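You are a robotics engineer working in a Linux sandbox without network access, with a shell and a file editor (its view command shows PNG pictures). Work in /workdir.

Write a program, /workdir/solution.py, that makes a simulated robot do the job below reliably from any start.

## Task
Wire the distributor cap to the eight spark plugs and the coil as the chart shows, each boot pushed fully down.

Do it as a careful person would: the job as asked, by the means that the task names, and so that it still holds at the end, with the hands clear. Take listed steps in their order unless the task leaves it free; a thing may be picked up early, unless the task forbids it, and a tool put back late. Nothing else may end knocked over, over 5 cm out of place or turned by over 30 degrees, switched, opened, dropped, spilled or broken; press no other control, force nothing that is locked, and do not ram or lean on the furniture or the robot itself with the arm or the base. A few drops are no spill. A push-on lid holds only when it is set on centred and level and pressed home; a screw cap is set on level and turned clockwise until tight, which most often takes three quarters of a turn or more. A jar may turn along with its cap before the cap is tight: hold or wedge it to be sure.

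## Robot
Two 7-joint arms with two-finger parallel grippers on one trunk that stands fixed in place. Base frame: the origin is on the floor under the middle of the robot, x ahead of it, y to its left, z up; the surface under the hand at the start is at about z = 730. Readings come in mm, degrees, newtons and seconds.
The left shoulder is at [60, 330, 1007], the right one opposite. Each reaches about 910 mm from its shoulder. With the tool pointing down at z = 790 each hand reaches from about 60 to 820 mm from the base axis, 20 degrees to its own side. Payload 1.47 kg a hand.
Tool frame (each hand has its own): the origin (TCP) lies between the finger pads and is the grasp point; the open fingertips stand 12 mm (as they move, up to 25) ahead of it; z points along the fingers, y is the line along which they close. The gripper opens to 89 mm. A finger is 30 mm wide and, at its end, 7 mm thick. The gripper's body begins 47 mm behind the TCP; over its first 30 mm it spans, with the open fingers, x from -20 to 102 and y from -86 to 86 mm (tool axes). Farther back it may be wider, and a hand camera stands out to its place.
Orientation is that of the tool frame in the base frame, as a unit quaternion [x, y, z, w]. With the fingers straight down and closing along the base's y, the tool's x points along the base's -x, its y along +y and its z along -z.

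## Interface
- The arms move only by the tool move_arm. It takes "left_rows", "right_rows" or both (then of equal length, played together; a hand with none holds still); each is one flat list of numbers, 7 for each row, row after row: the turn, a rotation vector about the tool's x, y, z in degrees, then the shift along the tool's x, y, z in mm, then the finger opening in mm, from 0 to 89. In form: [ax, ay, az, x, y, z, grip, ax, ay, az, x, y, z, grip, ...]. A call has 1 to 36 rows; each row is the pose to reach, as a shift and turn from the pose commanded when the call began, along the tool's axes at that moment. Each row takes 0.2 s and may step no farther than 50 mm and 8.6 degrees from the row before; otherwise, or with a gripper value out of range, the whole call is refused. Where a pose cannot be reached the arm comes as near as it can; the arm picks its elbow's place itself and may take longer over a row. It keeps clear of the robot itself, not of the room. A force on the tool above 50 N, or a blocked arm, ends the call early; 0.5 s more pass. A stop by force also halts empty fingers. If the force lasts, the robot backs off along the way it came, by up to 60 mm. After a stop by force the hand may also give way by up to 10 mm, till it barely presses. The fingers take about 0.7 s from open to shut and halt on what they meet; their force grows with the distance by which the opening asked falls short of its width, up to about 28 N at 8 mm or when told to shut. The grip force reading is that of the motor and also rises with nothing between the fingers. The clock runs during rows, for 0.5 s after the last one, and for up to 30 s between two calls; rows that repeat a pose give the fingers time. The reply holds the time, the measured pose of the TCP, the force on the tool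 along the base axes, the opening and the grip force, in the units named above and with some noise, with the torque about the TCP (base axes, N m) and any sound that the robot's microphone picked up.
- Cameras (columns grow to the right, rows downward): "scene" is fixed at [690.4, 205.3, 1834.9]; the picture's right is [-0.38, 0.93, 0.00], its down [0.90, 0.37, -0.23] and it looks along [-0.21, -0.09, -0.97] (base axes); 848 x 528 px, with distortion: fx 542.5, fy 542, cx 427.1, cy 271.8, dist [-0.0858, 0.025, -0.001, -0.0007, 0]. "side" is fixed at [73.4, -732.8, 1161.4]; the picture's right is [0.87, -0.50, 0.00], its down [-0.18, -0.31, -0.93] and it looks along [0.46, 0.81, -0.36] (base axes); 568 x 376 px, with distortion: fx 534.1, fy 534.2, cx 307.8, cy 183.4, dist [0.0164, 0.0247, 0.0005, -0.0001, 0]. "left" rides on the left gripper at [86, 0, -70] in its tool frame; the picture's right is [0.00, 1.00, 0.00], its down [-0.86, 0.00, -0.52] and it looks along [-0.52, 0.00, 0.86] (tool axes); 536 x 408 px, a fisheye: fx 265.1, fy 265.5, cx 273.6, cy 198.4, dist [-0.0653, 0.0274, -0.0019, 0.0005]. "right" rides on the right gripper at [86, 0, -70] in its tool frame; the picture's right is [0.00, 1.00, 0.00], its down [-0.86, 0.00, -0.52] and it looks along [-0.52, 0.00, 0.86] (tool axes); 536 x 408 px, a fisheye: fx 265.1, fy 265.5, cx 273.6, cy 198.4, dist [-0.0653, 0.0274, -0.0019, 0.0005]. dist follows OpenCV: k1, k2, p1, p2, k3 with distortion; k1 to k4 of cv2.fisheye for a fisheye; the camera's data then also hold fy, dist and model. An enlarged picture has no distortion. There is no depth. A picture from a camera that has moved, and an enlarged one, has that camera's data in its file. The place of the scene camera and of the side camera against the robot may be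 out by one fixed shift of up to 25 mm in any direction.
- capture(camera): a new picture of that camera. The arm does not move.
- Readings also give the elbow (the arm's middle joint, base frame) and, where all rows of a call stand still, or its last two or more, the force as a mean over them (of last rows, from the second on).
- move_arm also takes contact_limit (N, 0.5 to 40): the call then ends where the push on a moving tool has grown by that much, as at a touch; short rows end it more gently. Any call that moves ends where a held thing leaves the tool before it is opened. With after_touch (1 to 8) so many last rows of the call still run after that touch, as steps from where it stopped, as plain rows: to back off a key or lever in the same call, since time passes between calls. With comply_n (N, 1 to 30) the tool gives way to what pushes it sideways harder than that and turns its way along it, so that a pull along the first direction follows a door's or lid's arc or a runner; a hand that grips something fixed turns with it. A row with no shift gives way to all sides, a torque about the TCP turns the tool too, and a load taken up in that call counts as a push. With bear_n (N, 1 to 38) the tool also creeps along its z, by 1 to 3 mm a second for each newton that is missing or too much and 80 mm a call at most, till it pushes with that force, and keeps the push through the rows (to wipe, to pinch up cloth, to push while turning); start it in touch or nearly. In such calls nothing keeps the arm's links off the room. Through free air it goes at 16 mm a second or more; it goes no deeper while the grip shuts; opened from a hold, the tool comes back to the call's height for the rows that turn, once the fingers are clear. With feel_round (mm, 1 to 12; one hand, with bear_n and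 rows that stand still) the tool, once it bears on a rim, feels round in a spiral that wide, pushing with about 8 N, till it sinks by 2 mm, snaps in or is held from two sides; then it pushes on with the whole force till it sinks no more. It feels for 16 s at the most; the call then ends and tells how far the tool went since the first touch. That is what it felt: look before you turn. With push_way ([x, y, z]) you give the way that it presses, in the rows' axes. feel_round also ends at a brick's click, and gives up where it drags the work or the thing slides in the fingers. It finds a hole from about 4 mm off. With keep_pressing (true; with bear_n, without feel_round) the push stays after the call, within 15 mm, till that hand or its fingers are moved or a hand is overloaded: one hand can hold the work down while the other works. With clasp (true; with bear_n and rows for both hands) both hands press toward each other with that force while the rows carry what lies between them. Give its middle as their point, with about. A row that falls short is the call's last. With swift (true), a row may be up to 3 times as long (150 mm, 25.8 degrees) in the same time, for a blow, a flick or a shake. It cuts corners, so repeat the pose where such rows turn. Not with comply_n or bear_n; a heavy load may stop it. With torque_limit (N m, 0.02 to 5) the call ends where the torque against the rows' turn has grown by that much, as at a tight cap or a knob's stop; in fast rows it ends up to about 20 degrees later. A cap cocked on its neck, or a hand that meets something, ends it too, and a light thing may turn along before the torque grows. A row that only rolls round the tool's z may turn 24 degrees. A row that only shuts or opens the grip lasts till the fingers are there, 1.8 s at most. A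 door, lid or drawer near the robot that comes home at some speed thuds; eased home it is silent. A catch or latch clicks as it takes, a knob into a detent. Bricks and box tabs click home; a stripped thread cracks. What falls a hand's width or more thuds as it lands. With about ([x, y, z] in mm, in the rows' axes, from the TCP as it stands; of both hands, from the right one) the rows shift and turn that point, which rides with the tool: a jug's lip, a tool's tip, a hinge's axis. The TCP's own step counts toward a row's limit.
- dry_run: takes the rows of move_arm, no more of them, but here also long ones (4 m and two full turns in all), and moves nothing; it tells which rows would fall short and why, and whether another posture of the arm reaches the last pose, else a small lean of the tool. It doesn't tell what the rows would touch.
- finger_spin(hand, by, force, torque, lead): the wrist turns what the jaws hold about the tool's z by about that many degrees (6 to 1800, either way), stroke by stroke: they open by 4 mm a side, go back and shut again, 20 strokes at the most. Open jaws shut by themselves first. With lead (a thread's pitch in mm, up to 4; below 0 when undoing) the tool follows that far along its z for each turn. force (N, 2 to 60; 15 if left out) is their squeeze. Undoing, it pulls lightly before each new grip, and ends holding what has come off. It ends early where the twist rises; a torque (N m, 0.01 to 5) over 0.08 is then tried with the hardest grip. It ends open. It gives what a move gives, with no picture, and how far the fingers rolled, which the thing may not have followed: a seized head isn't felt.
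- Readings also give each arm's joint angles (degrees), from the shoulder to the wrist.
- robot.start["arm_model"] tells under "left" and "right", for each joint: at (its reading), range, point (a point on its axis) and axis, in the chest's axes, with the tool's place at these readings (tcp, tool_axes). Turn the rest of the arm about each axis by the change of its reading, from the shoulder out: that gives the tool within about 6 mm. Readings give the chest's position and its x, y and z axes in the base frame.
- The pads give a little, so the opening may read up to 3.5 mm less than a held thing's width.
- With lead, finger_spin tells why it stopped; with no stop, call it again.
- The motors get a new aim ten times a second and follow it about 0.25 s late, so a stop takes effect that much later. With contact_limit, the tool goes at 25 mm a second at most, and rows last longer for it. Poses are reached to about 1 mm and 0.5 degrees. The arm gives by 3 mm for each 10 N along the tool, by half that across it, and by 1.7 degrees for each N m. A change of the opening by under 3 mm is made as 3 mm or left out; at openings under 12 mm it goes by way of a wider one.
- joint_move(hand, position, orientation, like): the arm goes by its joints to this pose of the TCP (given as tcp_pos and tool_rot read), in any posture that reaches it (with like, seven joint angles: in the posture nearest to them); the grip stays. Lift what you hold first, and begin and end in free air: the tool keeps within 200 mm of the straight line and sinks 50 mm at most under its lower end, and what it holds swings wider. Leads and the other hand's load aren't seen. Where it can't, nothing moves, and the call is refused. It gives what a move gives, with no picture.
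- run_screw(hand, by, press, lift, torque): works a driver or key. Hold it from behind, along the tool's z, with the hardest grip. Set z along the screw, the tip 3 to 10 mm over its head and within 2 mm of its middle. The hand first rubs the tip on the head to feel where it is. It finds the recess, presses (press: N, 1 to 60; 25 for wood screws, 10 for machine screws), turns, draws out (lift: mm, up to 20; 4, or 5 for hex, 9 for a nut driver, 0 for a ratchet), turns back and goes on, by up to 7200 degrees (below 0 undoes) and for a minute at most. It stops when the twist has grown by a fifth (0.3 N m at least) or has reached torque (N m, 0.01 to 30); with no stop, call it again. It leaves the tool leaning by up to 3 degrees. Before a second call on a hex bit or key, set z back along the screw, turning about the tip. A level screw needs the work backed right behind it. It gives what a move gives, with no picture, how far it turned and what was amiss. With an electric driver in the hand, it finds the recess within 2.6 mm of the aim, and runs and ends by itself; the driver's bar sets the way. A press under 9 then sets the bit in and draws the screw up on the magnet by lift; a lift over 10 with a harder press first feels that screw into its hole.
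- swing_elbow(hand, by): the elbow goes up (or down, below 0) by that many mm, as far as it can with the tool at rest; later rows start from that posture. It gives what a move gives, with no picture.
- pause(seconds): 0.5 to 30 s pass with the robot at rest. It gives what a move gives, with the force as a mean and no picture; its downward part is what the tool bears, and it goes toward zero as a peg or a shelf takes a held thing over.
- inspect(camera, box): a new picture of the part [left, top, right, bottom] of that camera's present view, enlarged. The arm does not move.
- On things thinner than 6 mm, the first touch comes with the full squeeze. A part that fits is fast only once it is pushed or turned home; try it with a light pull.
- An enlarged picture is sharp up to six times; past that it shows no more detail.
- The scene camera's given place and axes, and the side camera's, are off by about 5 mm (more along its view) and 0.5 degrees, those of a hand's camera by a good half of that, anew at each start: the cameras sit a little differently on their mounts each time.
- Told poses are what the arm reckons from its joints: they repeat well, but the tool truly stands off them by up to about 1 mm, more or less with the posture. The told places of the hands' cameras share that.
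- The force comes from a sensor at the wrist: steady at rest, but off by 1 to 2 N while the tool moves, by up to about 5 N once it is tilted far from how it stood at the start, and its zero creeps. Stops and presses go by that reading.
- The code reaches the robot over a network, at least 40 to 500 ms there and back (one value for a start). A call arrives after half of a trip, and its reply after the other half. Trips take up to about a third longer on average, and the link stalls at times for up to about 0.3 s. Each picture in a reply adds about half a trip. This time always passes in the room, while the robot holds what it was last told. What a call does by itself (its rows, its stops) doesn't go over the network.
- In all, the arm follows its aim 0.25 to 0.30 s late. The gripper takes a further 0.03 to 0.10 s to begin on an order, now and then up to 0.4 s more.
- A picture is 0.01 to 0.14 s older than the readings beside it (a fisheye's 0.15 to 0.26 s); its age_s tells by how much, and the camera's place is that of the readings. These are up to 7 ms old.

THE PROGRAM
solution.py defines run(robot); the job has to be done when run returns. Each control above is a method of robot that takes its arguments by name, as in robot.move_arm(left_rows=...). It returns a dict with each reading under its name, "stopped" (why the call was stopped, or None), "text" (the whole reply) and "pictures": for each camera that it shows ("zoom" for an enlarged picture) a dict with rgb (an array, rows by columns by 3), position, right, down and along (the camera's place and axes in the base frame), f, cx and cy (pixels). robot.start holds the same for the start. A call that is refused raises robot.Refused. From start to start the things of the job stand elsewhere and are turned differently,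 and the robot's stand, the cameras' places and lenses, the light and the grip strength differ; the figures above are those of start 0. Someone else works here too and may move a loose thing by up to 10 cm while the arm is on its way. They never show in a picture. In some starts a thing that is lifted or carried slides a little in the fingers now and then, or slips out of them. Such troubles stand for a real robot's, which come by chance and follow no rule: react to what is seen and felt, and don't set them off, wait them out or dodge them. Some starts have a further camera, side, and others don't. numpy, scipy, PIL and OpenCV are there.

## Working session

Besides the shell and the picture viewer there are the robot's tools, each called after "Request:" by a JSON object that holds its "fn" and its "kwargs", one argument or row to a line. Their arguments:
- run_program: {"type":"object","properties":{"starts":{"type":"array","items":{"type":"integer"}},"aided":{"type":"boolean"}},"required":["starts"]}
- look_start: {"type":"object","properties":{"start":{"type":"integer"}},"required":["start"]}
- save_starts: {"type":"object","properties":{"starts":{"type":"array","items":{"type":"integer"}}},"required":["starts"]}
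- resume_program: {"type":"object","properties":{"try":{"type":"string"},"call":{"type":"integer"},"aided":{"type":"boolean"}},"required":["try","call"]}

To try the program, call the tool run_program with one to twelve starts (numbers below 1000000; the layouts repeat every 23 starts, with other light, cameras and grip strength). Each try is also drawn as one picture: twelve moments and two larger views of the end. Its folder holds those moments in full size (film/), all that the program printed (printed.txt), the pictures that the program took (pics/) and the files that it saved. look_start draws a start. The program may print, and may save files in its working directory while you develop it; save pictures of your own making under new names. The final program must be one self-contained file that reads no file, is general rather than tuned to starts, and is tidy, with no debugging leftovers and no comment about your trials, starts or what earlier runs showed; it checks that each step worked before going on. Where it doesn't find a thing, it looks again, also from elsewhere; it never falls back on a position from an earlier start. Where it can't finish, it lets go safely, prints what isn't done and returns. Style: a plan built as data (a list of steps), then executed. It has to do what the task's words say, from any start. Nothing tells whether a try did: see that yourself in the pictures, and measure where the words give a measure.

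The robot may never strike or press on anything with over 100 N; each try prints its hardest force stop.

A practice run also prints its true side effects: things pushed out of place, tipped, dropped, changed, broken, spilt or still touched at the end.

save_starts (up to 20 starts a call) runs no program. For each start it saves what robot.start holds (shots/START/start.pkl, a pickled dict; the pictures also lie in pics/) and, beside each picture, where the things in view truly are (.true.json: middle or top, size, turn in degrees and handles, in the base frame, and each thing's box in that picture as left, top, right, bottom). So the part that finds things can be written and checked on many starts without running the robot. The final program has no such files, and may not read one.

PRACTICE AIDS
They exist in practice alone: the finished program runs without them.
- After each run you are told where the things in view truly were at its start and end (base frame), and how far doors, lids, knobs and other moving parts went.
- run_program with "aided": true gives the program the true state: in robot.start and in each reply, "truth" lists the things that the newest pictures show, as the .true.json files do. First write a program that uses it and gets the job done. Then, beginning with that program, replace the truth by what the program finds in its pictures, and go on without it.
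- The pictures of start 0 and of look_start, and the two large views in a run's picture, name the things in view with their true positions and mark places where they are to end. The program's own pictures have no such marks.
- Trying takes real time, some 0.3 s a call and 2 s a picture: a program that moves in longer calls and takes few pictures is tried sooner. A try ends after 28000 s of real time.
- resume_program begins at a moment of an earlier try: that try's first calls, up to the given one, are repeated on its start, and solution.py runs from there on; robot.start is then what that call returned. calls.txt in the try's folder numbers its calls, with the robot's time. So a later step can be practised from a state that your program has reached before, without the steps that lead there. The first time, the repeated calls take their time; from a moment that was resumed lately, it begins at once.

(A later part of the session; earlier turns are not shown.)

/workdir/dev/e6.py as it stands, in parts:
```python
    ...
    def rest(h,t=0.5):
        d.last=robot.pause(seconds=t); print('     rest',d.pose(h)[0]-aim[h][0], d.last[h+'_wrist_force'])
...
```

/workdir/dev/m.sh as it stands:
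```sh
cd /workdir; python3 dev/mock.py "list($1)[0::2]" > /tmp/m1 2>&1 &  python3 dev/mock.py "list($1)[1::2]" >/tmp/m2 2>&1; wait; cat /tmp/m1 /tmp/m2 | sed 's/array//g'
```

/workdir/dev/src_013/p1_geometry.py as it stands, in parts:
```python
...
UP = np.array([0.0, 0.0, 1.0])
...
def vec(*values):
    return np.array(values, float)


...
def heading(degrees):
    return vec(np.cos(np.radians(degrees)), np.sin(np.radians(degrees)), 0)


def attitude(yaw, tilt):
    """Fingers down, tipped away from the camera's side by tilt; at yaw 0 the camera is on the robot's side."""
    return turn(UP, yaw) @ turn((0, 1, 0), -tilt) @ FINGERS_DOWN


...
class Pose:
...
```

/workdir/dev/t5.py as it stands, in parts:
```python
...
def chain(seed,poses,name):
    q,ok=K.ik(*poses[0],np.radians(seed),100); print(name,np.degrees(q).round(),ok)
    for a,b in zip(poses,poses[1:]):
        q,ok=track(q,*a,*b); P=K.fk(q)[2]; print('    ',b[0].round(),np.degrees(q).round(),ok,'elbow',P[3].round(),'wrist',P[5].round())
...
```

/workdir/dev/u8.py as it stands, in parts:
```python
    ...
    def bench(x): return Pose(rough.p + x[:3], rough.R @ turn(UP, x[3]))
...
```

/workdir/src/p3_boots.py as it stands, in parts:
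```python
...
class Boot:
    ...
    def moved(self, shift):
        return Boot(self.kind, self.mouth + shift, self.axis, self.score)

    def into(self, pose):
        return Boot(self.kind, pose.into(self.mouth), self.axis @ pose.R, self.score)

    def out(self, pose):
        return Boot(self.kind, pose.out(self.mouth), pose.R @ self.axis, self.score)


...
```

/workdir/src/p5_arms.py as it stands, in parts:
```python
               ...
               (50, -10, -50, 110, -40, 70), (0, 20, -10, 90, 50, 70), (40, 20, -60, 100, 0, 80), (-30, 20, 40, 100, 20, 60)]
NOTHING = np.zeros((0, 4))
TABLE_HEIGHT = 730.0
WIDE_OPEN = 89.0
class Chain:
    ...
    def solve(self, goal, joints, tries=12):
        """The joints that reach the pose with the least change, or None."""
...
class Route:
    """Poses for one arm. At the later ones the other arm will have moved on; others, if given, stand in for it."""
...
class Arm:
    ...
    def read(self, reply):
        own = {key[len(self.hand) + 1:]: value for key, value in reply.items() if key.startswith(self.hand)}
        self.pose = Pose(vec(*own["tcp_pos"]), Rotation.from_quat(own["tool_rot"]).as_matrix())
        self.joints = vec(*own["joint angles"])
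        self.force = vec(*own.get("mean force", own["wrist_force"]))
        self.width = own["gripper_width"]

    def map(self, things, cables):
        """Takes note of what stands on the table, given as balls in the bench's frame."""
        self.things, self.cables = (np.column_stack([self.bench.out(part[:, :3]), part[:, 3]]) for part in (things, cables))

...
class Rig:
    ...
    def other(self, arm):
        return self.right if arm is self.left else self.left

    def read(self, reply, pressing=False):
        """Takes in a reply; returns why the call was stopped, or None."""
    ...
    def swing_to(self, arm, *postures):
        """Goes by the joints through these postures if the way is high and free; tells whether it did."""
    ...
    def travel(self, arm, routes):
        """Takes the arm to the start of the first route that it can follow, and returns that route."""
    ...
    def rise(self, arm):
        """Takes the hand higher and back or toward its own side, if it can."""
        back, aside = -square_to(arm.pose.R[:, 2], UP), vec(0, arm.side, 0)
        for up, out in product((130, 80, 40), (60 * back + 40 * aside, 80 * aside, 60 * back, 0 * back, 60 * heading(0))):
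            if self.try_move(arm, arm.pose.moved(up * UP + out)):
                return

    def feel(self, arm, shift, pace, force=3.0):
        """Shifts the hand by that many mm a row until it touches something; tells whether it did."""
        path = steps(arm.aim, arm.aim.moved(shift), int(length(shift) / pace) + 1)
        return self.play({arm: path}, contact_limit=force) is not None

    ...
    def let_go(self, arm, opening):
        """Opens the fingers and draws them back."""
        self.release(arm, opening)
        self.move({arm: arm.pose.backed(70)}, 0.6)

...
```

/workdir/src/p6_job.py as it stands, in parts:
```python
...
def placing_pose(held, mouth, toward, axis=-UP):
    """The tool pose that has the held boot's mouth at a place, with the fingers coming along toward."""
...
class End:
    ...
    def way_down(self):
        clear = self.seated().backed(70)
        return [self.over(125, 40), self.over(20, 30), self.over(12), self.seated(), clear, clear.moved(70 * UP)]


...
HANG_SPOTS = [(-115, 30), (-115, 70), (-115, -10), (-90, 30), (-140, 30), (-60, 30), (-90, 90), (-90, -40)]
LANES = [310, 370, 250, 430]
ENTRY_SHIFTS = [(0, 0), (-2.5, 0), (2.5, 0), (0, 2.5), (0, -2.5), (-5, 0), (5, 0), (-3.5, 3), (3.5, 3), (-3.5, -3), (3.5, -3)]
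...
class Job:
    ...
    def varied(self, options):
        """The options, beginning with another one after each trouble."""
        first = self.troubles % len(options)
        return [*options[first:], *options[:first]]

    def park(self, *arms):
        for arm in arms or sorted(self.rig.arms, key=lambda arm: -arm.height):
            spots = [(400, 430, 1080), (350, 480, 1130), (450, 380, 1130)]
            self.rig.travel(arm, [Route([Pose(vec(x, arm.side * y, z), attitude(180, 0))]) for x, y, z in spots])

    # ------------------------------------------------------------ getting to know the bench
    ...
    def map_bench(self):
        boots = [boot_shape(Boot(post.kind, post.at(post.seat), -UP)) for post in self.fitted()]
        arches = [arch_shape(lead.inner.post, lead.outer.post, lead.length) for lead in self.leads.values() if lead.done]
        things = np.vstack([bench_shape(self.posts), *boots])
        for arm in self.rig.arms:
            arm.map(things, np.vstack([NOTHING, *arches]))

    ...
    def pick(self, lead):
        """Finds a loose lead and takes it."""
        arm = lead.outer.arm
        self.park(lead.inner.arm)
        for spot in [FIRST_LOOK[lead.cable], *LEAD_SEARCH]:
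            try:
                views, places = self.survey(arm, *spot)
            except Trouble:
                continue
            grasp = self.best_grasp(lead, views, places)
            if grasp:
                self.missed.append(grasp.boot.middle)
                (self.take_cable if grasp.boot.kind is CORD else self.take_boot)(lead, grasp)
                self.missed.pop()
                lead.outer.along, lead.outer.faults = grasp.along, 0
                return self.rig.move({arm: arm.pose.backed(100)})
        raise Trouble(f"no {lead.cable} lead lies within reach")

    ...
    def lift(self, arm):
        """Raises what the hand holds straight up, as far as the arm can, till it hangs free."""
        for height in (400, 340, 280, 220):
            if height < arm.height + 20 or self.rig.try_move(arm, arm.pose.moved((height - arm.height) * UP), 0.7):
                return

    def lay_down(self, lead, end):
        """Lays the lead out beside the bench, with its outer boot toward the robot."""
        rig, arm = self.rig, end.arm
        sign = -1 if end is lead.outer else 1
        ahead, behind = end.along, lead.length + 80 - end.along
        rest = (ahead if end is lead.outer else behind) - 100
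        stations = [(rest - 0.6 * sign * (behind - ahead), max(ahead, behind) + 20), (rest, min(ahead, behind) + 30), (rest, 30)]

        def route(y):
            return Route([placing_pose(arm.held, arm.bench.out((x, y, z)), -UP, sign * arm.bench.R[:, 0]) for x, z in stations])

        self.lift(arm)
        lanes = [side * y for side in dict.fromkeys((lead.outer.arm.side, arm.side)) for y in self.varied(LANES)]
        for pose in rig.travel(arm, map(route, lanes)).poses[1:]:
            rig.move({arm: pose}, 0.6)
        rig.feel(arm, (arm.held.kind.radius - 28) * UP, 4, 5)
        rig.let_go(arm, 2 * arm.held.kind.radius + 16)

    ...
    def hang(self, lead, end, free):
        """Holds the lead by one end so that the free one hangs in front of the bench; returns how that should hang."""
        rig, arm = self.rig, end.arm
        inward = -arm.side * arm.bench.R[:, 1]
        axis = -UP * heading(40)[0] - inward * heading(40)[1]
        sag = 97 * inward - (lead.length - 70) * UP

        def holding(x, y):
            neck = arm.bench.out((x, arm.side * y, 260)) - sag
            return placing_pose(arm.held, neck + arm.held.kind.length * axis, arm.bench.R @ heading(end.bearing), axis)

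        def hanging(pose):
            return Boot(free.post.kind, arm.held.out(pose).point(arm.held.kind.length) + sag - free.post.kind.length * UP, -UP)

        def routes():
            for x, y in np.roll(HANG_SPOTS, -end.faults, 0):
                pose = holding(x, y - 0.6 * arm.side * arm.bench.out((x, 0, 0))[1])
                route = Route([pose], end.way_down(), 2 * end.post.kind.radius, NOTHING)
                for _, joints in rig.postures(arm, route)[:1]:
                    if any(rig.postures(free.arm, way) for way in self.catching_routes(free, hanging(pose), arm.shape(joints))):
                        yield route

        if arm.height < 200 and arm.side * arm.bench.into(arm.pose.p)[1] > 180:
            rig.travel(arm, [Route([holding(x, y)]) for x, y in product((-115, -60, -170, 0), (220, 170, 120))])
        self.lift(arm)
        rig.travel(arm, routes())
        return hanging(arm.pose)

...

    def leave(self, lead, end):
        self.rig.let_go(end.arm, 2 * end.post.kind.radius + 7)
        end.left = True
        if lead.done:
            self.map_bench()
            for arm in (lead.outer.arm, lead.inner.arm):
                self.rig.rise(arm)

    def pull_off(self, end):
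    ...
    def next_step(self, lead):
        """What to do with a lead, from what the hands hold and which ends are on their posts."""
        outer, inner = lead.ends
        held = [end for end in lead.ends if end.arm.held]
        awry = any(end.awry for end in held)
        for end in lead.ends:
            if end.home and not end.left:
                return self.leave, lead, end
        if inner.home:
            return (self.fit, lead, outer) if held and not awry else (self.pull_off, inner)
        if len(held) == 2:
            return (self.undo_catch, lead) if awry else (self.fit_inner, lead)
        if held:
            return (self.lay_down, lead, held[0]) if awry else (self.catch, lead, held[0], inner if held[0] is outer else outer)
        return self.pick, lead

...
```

```bash
cd /workdir && python3 - <<'E'
s=open('src/p6_job.py').read()
def rep(a,b):
    global s
    assert s.count(a)==1,(s.count(a),a)
    s=s.replace(a,b)
rep('''            spots = [(400, 430, 1080), (350, 480, 1130), (450, 380, 1130)]
            self.rig.travel(arm, [Route([Pose(vec(x, arm.side * y, z), attitude(180, 0))]) for x, y, z in spots])
''','''            self.rig.rest(arm)
''')
rep("LANES = [310, 370, 250, 430]","LANES = [(-100, 310, 0), (-100, 370, 0), (-100, 250, 0), (-110, 520, -90), (-130, 220, 50), (-110, 200, 90)]")
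rep('''        """Lays the lead out beside the bench, with its outer boot toward the robot."""''','''        """Lays the lead out beside the bench, in a lane that begins with its outer boot."""''')
rep('''        rest = (ahead if end is lead.outer else behind) - 100
''','''        rest = ahead if end is lead.outer else behind
''')
rep('''        def route(y):
            return Route([placing_pose(arm.held, arm.bench.out((x, y, z)), -UP, sign * arm.bench.R[:, 0]) for x, z in stations])

        self.lift(arm)
        lanes = [side * y for side in dict.fromkeys((lead.outer.arm.side, arm.side)) for y in self.varied(LANES)]
        for pose in rig.travel(arm, map(route, lanes)).poses[1:]:
''','''        def routes():
            for side, (x, y, bearing) in product(dict.fromkeys((lead.outer.arm.side, arm.side)), LANES):
                start, way = arm.bench.out((x, side * y, 0)), arm.bench.R @ heading(side * bearing)
                yield Route([placing_pose(arm.held, start + s * way + z * UP, -UP, sign * way) for s, z in stations])

        self.park(rig.other(arm))
        self.lift(arm)
        for pose in rig.travel(arm, routes()).poses[1:]:
''')
rep("route = Route([pose], end.way_down(), 2 * end.post.kind.radius, NOTHING)","route = Route([pose], end.way_down(), 2 * end.post.kind.radius)")
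rep('''        self.park(lead.inner.arm)
        for spot''','''        self.park()
        for spot''')
rep('''    def leave(self, lead, end):
        self.rig.let_go(end.arm, 2 * end.post.kind.radius + 7)
        end.left = True
        if lead.done:
            self.map_bench()
            for arm in (lead.outer.arm, lead.inner.arm):
                self.rig.rise(arm)
''','''    def leave(self, end):
        self.rig.let_go(end.arm, 2 * end.post.kind.radius + 7)
        end.left = True
        self.map_bench()
        self.rig.rise(end.arm)
''')
rep("return self.leave, lead, end","return self.leave, end")
rep('''        if arm.height < 200 and arm.side * arm.bench.into(arm.pose.p)[1] > 180:
            rig.travel(arm, [Route([holding(x, y)]) for x, y in product((-115, -60, -170, 0), (220, 170, 120))])
        self.lift(arm)
''','''        if arm.height < 200 and arm.side * arm.bench.into(arm.pose.p)[1] > 180:
            rig.travel(arm, [Route([holding(x, y)]) for x, y in product((-115, -60, -170, 0), (220, 170, 120))])
        elif arm.height < 300:
            self.lift(arm)
''')
open('src/p6_job.py','w').write(s)
s=open('src/p5_arms.py').read()
rep('''    def feel(self''','''    def rest(self, arm):
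        """Takes the arm high up beside the bench, with its elbow out."""
        goal = Pose(vec(400, 430 * arm.side, 1080), attitude(180, 0))
        joints = arm.chain.solve(goal, vec(*REST_POSTURE), 40)
        if abs(arm.joints - joints).max() > 10 and not self.swing_to(arm, joints):
            self.travel(arm, [Route([goal.moved(shift)]) for shift in (0 * UP, 60 * UP, vec(-50, 50 * arm.side, 60))])
            self.swing_to(arm, joints)

    def feel(self''')
rep("NOTHING = np.zeros((0, 4))\n","REST_POSTURE = (20, -28, -28, 121, -13, 84, -4)\nNOTHING = np.zeros((0, 4))\n")
open('src/p5_arms.py','w').write(s)
E
time SLIP=0.04 bash dev/m.sh "range(8)"
```

```text
0 [ 415. -110.] -16 done 9 t 897 calls 445 jm 43 ['ha4', 'ha1'] pics 160 minmargin 5 mingap 19 ['watch', 'views_of', ['yellow', 'coil', 'centre']] cpu 48 {'pull_off': 1, 'undo_catch': 1}   
2 [415. 170.] -16 done 9 t 1083 calls 513 jm 54 ['ha3', 'ha3', 'ha3', 'ha2'] pics 186 minmargin 3 mingap 22  cpu 54 {'undo_catch': 3, 'lay_down': 2}   
4 [ 415. -110.] 16 done 9 t 793 calls 392 jm 41 ['hae', 'ha4', 'ha2', 'ha2'] pics 144 minmargin 4 mingap 3 ['fit_inner', 'carry', ['red', 'plug 6', 'tower 6']] cpu 41 {'undo_catch': 1}   
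6 [415. 170.] 16 done 9 t 751 calls 379 jm 33 [] pics 139 minmargin 10 mingap 17 ['watch', 'views_of', ['red', 'plug 5', 'tower 5']] cpu 36 {'undo_catch': 1}   
1 [ 555. -110.] -16 done 9 t 1199 calls 578 jm 64 ['ha6', 'ha4', 'ha2'] pics 197 minmargin 4 mingap 22  cpu 73 {'lay_down': 2, 'undo_catch': 1, 'pull_off': 3}   
3 [555. 170.] -16 done 9 t 1421 calls 684 jm 69 ['la7'] pics 230 minmargin 0 mingap -8 ['wire', 'leave', ['red', 'plug 1', 'tower 1']] cpu 74 {'lay_down': 4, 'pull_off': 4, 'undo_catch': 4}   
5 [ 555. -110.] 16 done 9 t 1664 calls 781 jm 89 ['la6', 'ha3', 'hae', 'ha1', 'la1'] pics 261 minmargin 1 mingap -51 ['fit_inner', 'carry', ['yellow', 'coil', 'centre']] cpu 106 {'pull_off': 4, 'undo_catch': 4, 'lay_down': 5}   {"['centre'] catch: right arm finds no free way": 1, "['tower 1'] catch: right arm finds no free way": 3}
7 [555. 170.] 16 done 9 t 943 calls 471 jm 45 ['la4'] pics 170 minmargin 5 mingap 11 ['wire', 'catch', ['yellow', 'coil', 'centre']] cpu 49 {'pull_off': 1, 'lay_down': 1} ['lay_down']  
real	5m2.637s
user	7m59.035s
sys	0m0.594s
```

```bash
cd /workdir && time CORD=0.3 SWAY=0.3 bash dev/m.sh "range(16)"
```

```text
0 [ 415. -110.] -16 done 9 t 812 calls 397 jm 35 [] pics 149 minmargin 5 mingap 17 ['watch', 'views_of', ['yellow', 'coil', 'centre']] cpu 35 {'lay_down': 1}   
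2 [415. 170.] -16 done 9 t 858 calls 391 jm 48 ['ha3', 'ha1', 'ha2'] pics 153 minmargin 0 mingap 13 ['fit_inner', 'carry', ['red', 'plug 5', 'tower 5']] cpu 38   1 
4 [ 415. -110.] 16 done 9 t 773 calls 375 jm 39 ['ha4', 'ha2'] pics 143 minmargin 4 mingap 3 ['fit_inner', 'carry', ['red', 'plug 6', 'tower 6']] cpu 38    
6 [415. 170.] 16 done 9 t 746 calls 371 jm 34 [] pics 141 minmargin 5 mingap 21  cpu 36    
8 [461. 166.] -6 done 9 t 1008 calls 451 jm 56 ['ha1'] pics 173 minmargin 8 mingap 15 ['wire', 'leave', ['red', 'plug 3', 'tower 3']] cpu 41 {'lay_down': 2}   
10 [549. -52.] 11 done 9 t 881 calls 410 jm 46 [] pics 163 minmargin 0 mingap 17 ['watch', 'views_of', ['red', 'plug 5', 'tower 5']] cpu 40    
12 [450. 155.] -10 done 9 t 877 calls 408 jm 47 ['ha3', 'ha5', 'ha1'] pics 153 minmargin 8 mingap 17 ['watch', 'views_of', ['yellow', 'coil', 'centre']] cpu 42 {'lay_down': 1}   
14 [531.  -9.] 6 done 9 t 767 calls 375 jm 36 [] pics 142 minmargin 14 mingap 22  cpu 37    
1 [ 555. -110.] -16 done 9 t 872 calls 410 jm 48 [] pics 155 minmargin 4 mingap 22  cpu 39 {'lay_down': 1}   
3 [555. 170.] -16 done 9 t 866 calls 397 jm 49 [] pics 152 minmargin 2 mingap 1 ['fit_inner', 'carry', ['red', 'plug 1', 'tower 1']] cpu 42    
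5 [ 555. -110.] 16 done 9 t 837 calls 395 jm 49 ['ha3'] pics 151 minmargin 3 mingap 9 ['wire', 'leave', ['red', 'plug 2', 'tower 2']] cpu 44    
7 [555. 170.] 16 done 9 t 825 calls 390 jm 50 [] pics 144 minmargin 14 mingap 29  cpu 45    
9 [537. -30.] 3 done 9 t 835 calls 404 jm 44 [] pics 154 minmargin 8 mingap 18 ['watch', 'views_of', ['red', 'plug 1', 'tower 1']] cpu 39 {'lay_down': 1}   
11 [433.  30.] 3 done 9 t 871 calls 407 jm 41 [] pics 153 minmargin 8 mingap 37  cpu 41 {'lay_down': 1}   
13 [536. 129.] 10 done 9 t 850 calls 404 jm 42 [] pics 151 minmargin 5 mingap 20  cpu 38 {'lay_down': 1}   
15 [512. 118.] -5 done 9 t 784 calls 377 jm 42 [] pics 142 minmargin 6 mingap 23  cpu 34    
real	5m22.478s
user	10m24.425s
sys	0m0.687s
```

```bash
cd /workdir && (V=1 N=1 python3 dev/mock.py "[4]" > /tmp/a0 2>&1 &  V=1 N=3 SLIP=0.04 python3 dev/mock.py "[5]" > /tmp/a2 2>&1; wait); sed -n "/== wire/,\$p" /tmp/a0 | sed 's/array//g' | cut -c1-230 | head -50; grep -B14 -A6 "MINGAP -" /tmp/a2 | sed 's/array//g' | cut -c1-230 | head -60
```

```text
== wire ['red', 'plug 6', 'tower 6']
-- pick
  JM ['park'] right [ 400. -430. 1080.] [ 20. -28. -28. 121. -13.  84.  -4.]
  move ['survey'] ('right', ([ 452., -511.,  997.]), ([ 31.,   2., -69., 112.,  24.,  82., -58.]))
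  move ['survey'] ('right', ([ 412., -373., 1020.]), ([ 23., -37., -23., 141., -19.,  63.,  -7.]))
boot -46.74950856084496 204.80482585442255
  move ['look_closely'] ('right', ([ 456., -287.,  858.]), ([ 34.,   8., -22., 126., -11.,  63., -16.]))
  move ['look_closely'] ('right', ([ 472., -355.,  852.]), ([ 15.,  18., -28., 115.,  20.,  74., -41.]))
  move ['approach'] ('right', ([ 460., -310.,  856.]), ([ 30.,   7., -26., 127.,   0.,  61., -12.]))
  move ['approach'] ('right', ([ 443., -315.,  794.]), ([ 29.,  13., -26., 133.,   3.,  50., -15.]))
  move ['close_in'] ('right', ([ 435., -317.,  760.]), ([ 29.,  16., -25., 135.,   5.,  45., -16.]))
  move ['close_in'] ('right', ([ 435., -317.,  760.]), ([ 29.,  16., -25., 135.,   5.,  45., -16.]))
  move ['pick'] ('right', ([ 460., -310.,  856.]), ([ 30.,   7., -26., 127.,   0.,  61., -12.]))
-- catch
  move ['hang'] ('right', ([ 399., -472., 1189.]), ([  23.,   12.,  -73.,   76.,   32.,  131., -144.]))
  move ['hang'] ('right', ([ 323., -208., 1189.]), ([ 37., -36., -25., 116.,  20.,  97., -87.]))
  move ['views_of'] ('left', ([ 200.,  -34., 1096.]), ([ 78., -39.,   3., 141., -31.,  54., -84.]))
  move ['views_of'] ('left', ([ 196., -124., 1100.]), ([ 74.,   6.,  17.,  93., -34.,  95., -67.]))
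MINGAP 57 left [ 73.  16.  15.  83. -36. 105. -69.]
  move ['views_of'] ('left', ([ 237., -119., 1083.]), ([ 73.,  16.,  15.,  83., -36., 105., -69.]))
  move ['views_of'] ('left', ([ 223.,  -77., 1083.]), ([ 71., -15.,  14., 122., -38.,  72., -98.]))
  move ['catch'] ('left', ([ 232., -104., 1054.]), ([ 70.,   6.,  18., 101., -37.,  91., -74.]))
  move ['catch'] ('left', ([ 271.,  -84., 1000.]), ([ 66.,   5.,  15., 112., -39.,  81., -73.]))
  move ['catch'] ('left', ([ 271.,  -84., 1000.]), ([ 66.,   5.,  15., 112., -39.,  81., -73.]))
-- fit_inner
MINGAP 28 left [ 59.  13.   9. 104. -41.  68. -79.]
MINGAP 9 left [ 58.  14.   8. 102. -41.  66. -79.]
MINGAP 3 left [ 58.  15.   8. 101. -41.  65. -80.]
MINGAP 3 left [ 58.  16.   8. 100. -41.  65. -80.]
  move ['carry'] ('left', ([ 409., -131.,  985.]), ([ 58.,  16.,   8., 100., -41.,  65., -80.])) ('right', ([ 502., -267.,  984.]), ([  26.,   39.,  -59.,  102.,   73.,  130., -149.]))
  move ['carry'] ('left', ([ 419., -128.,  880.]), ([ 57.,  23.,   6., 106., -48.,  54., -71.])) ('right', ([ 499., -258.,  879.]), ([  24.,   49.,  -54.,  104.,   75.,  125., -159.]))
  move ['fit'] ('left', ([ 448., -120.,  872.]), ([ 55.,  25.,   5., 105., -48.,  51., -73.]))
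  move ['fit'] ('left', ([ 448., -120.,  863.]), ([ 55.,  26.,   4., 105., -49.,  50., -72.]))
  move ['fit'] ('left', ([ 448., -120.,  837.]), ([ 56.,  29.,   4., 106., -51.,  48., -69.]))
  move ['fit'] ('left', ([ 448., -120.,  843.]), ([ 55.,  28.,   4., 106., -51.,  49., -70.]))
-- leave
  move ['leave'] ('left', ([ 448., -120.,  843.]), ([ 55.,  28.,   4., 106., -51.,  49., -70.]))
  move ['leave'] ('left', ([ 409., -131.,  901.]), ([ 58.,  21.,   7., 106., -46.,  56., -72.]))
  move ['leave'] ('left', ([ 409.,  -51., 1031.]), ([ 54.,  -0.,   7., 113., -39.,  63., -87.]))
-- fit
  move ['fit'] ('right', ([ 490., -229.,  871.]), ([  28.,   48.,  -53.,  108.,   77.,  122., -159.]))
  move ['fit'] ('right', ([ 491., -229.,  862.]), ([  28.,   49.,  -53.,  108.,   77.,  122., -160.]))
  move ['fit'] ('right', ([ 490., -229.,  820.]), ([  26.,   54.,  -50.,  106.,   79.,  120., -163.]))
  move ['fit'] ('right', ([ 491., -229.,  826.]), ([  26.,   54.,  -50.,  106.,   79.,  121., -162.]))
-- leave
  move ['leave'] ('right', ([ 491., -229.,  826.]), ([  26.,   54.,  -50.,  106.,   79.,  121., -162.]))
  move ['leave'] ('right', ([ 509., -294.,  845.]), ([  17.,   57.,  -51.,   97.,   75.,  127., -162.]))
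  move ['leave'] ('right', ([ 525., -392.,  975.]), ([   2.,   53.,  -54.,   78.,   73.,  141., -151.]))
4 [ 415. -110.] 16 done 1 t 118 calls 53 jm 5 [] pics 28 minmargin 4 mingap 3 ['fit_inner', 'carry', ['red', 'plug 6', 'tower 6']] cpu 5    
!! ['centre'] catch: the right arm finds no free way
-- catch
  JM ['park'] right [ 400. -430. 1080.] [ 20. -28. -28. 121. -13.  84.  -4.]
  move ['hang'] ('left', ([ 359.,   98., 1087.]), ([  31.,   -6.,   32.,  113.,  -40.,  101., -113.]))
  move ['views_of'] ('right', ([ 502.,  -73., 1071.]), ([  36.,   39.,  -45.,   66.,   63.,  129., -133.]))
  move ['views_of'] ('right', ([ 502.,  -73., 1071.]), ([  36.,   39.,  -45.,   66.,   63.,  129., -133.]))
  move ['views_of'] ('right', ([ 427., -119., 1071.]), ([  62.,  -21.,  -51.,  128.,   41.,   70., -104.]))
  move ['views_of'] ('right', ([ 415., -102., 1019.]), ([  60.,  -26.,  -46.,  142.,   46.,   52., -108.]))
  move ['views_of'] ('right', ([ 479.,  -75., 1018.]), ([  53.,   34.,  -59.,   90.,   64.,  118., -142.]))
  move ['catch'] ('right', ([ 427.,  -70., 1015.]), ([  84.,  -18.,  -67.,  130.,   45.,   62., -114.]))
  move ['catch'] ('right', ([413., -14., 975.]), ([  96.,   -9.,  -72.,  132.,   59.,   57., -121.]))
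  move ['catch'] ('right', ([413., -14., 975.]), ([  96.,   -9.,  -72.,  132.,   59.,   57., -121.]))
-- fit_inner
MINGAP 2 left [  31.    5.   32.  105.  -42.   90. -102.]
MINGAP -22 left [ 31.  10.  32. 102. -43.  85. -98.]
MINGAP -35 left [ 31.  14.  32.  98. -45.  79. -93.]
MINGAP -46 left [ 32.  19.  31.  95. -48.  75. -90.]
MINGAP -49 left [ 32.  23.  30.  92. -50.  71. -87.]
MINGAP -51 left [ 33.  25.  30.  90. -51.  68. -85.]
  move ['carry'] ('left', ([ 501., -125.,  985.]), ([ 33.,  26.,  30.,  90., -52.,  67., -84.])) ('right', ([ 675., -132.,  983.]), ([  24.,   56.,  -52.,   58.,   88.,  113., -118.]))
SLIP right 0 ['fit_inner', 'carry']
  move ['carry'] ('left', ([ 510., -123.,  880.]), ([ 33.,  34.,  26.,  95., -59.,  58., -75.])) ('right', ([ 673., -123.,  878.]), ([  27.,   62.,  -51.,   65.,   90.,  106., -127.]))
!! ['centre'] fit_inner: the lead has slipped in the right hand
  move ['retreat'] ('right', ([ 673., -123.,  878.]), ([  27.,   62.,  -51.,   65.,   90.,  106., -127.]))
  move ['retreat'] ('right', ([ 689., -178.,  918.]), ([  18.,   63.,  -51.,   55.,   89.,  113., -124.]))
```

```bash
cd /workdir; ls; wc -l src/*.py dev/*.py; cat build.sh; cat src/p1*.py src/p2*.py
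```

```text
build.sh
dev
pics
runs
shots
solution.py
src
start0
v
    88 src/p1_geometry.py
    91 src/p2_camera.py
   250 src/p3_boots.py
   146 src/p4_bench.py
   435 src/p5_arms.py
   711 src/p6_job.py
    82 dev/base.py
    18 dev/ck.py
    23 dev/e1.py
    25 dev/e2.py
    24 dev/e3.py
    15 dev/e4.py
    30 dev/e5.py
    24 dev/e6.py
    25 dev/kin.py
    26 dev/lib.py
   118 dev/mock.py
    10 dev/mont.py
     7 dev/res.py
    17 dev/t1.py
    13 dev/t10.py
    13 dev/t11.py
    13 dev/t2.py
    25 dev/t3.py
    14 dev/t4.py
    17 dev/t5.py
    15 dev/t6.py
    24 dev/t7.py
    29 dev/t8.py
     8 dev/t9.py
    10 dev/u1.py
    15 dev/u10.py
    17 dev/u11.py
    12 dev/u12.py
    15 dev/u13.py
    20 dev/u2.py
    24 dev/u3.py
    14 dev/u4.py
     5 dev/u5.py
     8 dev/u6.py
    12 dev/u7.py
    33 dev/u8.py
    10 dev/u9.py
    12 dev/w1.py
    18 dev/w2.py
    46 dev/w3.py
    32 dev/w4.py
    10 dev/w5.py
    19 dev/w6.py
   107 dev/wrap.py
     1 dev/x1.py
  2776 total
#!/bin/bash
# usage: build.sh [final | extra dev files...]
cd /workdir
if [ "$1" = final ]; then cat src/p*.py > solution.py; else cat src/p*.py dev/wrap.py "$@" > solution.py; fi
python3 -c "import ast;ast.parse(open('solution.py').read())" && wc -l solution.py
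"""Wires a V8 distributor cap to its eight spark plugs and the coil, with two arms."""
from dataclasses import dataclass
from functools import cached_property
from itertools import product

import cv2
import numpy as np
from scipy.optimize import least_squares
from scipy.spatial.distance import cdist
from scipy.spatial.transform import Rotation

# ---------------------------------------------------------------- geometry (mm, degrees)

UP = np.array([0.0, 0.0, 1.0])
FINGERS_DOWN = np.diag([-1.0, 1.0, -1.0])


class Trouble(Exception):
    """A step did not work; the message says what was seen or felt."""


def vec(*values):
    return np.array(values, float)


def unit(v):
    return v / np.maximum(np.linalg.norm(v, axis=-1, keepdims=True), 1e-9)


def length(v):
    return np.linalg.norm(v, axis=-1)


def square_to(v, axis):
    """The unit part of v that is square to axis."""
    return unit(v - axis * np.sum(v * axis, axis=-1, keepdims=True))


def angle_between(a, b):
    return float(np.degrees(np.arccos(np.clip(unit(a) @ unit(b), -1, 1))))


def turn(axis, degrees):
    return Rotation.from_rotvec(np.asarray(axis, float) * degrees, degrees=True).as_matrix()


def turn_vector(matrix):
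    return Rotation.from_matrix(matrix).as_rotvec(degrees=True)


def heading(degrees):
    return vec(np.cos(np.radians(degrees)), np.sin(np.radians(degrees)), 0)


def attitude(yaw, tilt):
    """Fingers down, tipped away from the camera's side by tilt; at yaw 0 the camera is on the robot's side."""
    return turn(UP, yaw) @ turn((0, 1, 0), -tilt) @ FINGERS_DOWN


@dataclass
class Pose:
    p: np.ndarray
    R: np.ndarray

    def out(self, local):
        return np.asarray(local, float) @ self.R.T + self.p

    def into(self, points):
        return (np.asarray(points, float) - self.p) @ self.R

    def then(self, other):
        return Pose(self.out(other.p), self.R @ other.R)

    def inverse(self):
        return Pose(-self.p @ self.R, self.R.T)

    def moved(self, shift):
        return Pose(self.p + shift, self.R)

    def backed(self, distance):
        return self.moved(-distance * self.R[:, 2])

    def toward(self, other, share):
        return Pose(self.p + share * (other.p - self.p), self.R @ turn(turn_vector(self.R.T @ other.R), share))

    def gap(self, other):
        return float(length(other.p - self.p)), float(length(turn_vector(self.R.T @ other.R)))


# ---------------------------------------------------------------- pictures

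TABLE_TINT = vec(0.80, 1.0, 0.90)


class View:
    """One picture with its camera; the camera's axes are right, down and along."""

    def __init__(self, picture):
        self.rgb = np.asarray(picture["rgb"], np.float32)
        axes = np.array([picture["right"], picture["down"], picture["along"]], float).T
        self.pose = Pose(vec(*picture["position"]), Rotation.from_matrix(axes).as_matrix())
        self.focal = vec(picture["f"], picture.get("fy", picture["f"]))
        self.centre = vec(picture["cx"], picture["cy"])
        self.fisheye = picture["dist"] if picture.get("model") == "fisheye" else None
        self.size = vec(*self.rgb.shape[1::-1])
        self.hidden = np.zeros(self.rgb.shape[:2], np.float32)

    @cached_property
    def layers(self):
        return colour_layers(self)

    def pixels(self, points, pose=None):
        local = (pose or self.pose).into(points)
        if self.fisheye is None:
            return local[..., :2] / np.maximum(local[..., 2:], 1e-3) * self.focal + self.centre
        t = np.arctan2(length(local[..., :2]), local[..., 2])[..., None]
        bent = t * (1 + sum(k * t ** (2 * i + 2) for i, k in enumerate(self.fisheye)))
        return unit(local[..., :2]) * bent * self.focal + self.centre

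    def rays(self, pixels):
        flat = (np.asarray(pixels, float) - self.centre) / self.focal
        return unit(np.concatenate([flat, np.ones_like(flat[..., :1])], -1) @ self.pose.R.T)

    def scale(self, point):
        """Pixels for each mm at that point."""
        return self.focal[0] / max(self.pose.into(point)[2], 1.0)

    def shows(self, points):
        at = self.pixels(points)
        return np.all((at >= 0) & (at <= self.size - 1), axis=-1)

    def hide(self, points):
        """Marks what the hull of these points covers as hidden."""
        ahead = points[self.pose.into(points)[:, 2] > 5]
        if len(ahead) > 2:
            cv2.fillConvexPoly(self.hidden, cv2.convexHull(np.clip(self.pixels(ahead), -3e4, 3e4).astype(np.int32)), 1.0)

    def at(self, layer, points, outside=0.0):
        return sample(layer, self.pixels(points), outside)

    def logs(self, blur=1.0):
        """The logarithms of red, green and blue."""
        return np.log(cv2.GaussianBlur(self.rgb, (0, 0), blur) + 6).transpose(2, 0, 1)


def sample(layer, pixels, outside=0.0):
    flat = np.clip(pixels.reshape(-1, 2), -9, 9999).astype(np.float32)
    padded = np.resize(flat, (-(-len(flat) // 1024), 1024, 2))
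    values = cv2.remap(layer, padded, None, cv2.INTER_LINEAR, borderValue=[outside] * 4)
    return values.reshape(-1, *layer.shape[2:])[:len(flat)].reshape(pixels.shape[:-1] + layer.shape[2:])


def above(values, limit, softness):
    return (0.5 + 0.5 * np.tanh((values - limit) / softness)).astype(np.float32)


def grid(*axes):
    return np.stack(np.meshgrid(*axes, indexing="ij"), -1)


def table_gains(view):
    """Gains that bring the green table to a standard colour; ones if it is not in the picture."""
    r, g, b = view.logs()
    green = (g - r > 0.1) & (g - b > -0.03) & (g - r < 0.45)
    if green.mean() < 0.03:
        return np.ones(3, np.float32)
    return (130 * TABLE_TINT / np.median(view.rgb[green], axis=0)).astype(np.float32)


def brass_spots(view, scale):
    """Pixel middles of the brass terminals."""
    r, g, b = view.logs()
    mask = ((g - b - 0.5 * abs(r - g) > 0.1) & (r - g < 0.45) & (r - g > -0.02)).astype(np.uint8)
    mask = cv2.morphologyEx(mask, cv2.MORPH_OPEN, np.ones((3, 3)))
    mask = cv2.morphologyEx(mask, cv2.MORPH_CLOSE, np.ones((5, 5)))
    outlines = cv2.findContours(mask, cv2.RETR_EXTERNAL, cv2.CHAIN_APPROX_NONE)[0]
    blobs = [cv2.moments(cv2.convexHull(outline)) for outline in outlines]
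    spots = [(m["m10"] / m["m00"], m["m01"] / m["m00"]) for m in blobs if 12 < m["m00"] / scale ** 2 < 100]
    return np.array(spots).reshape(-1, 2)
```

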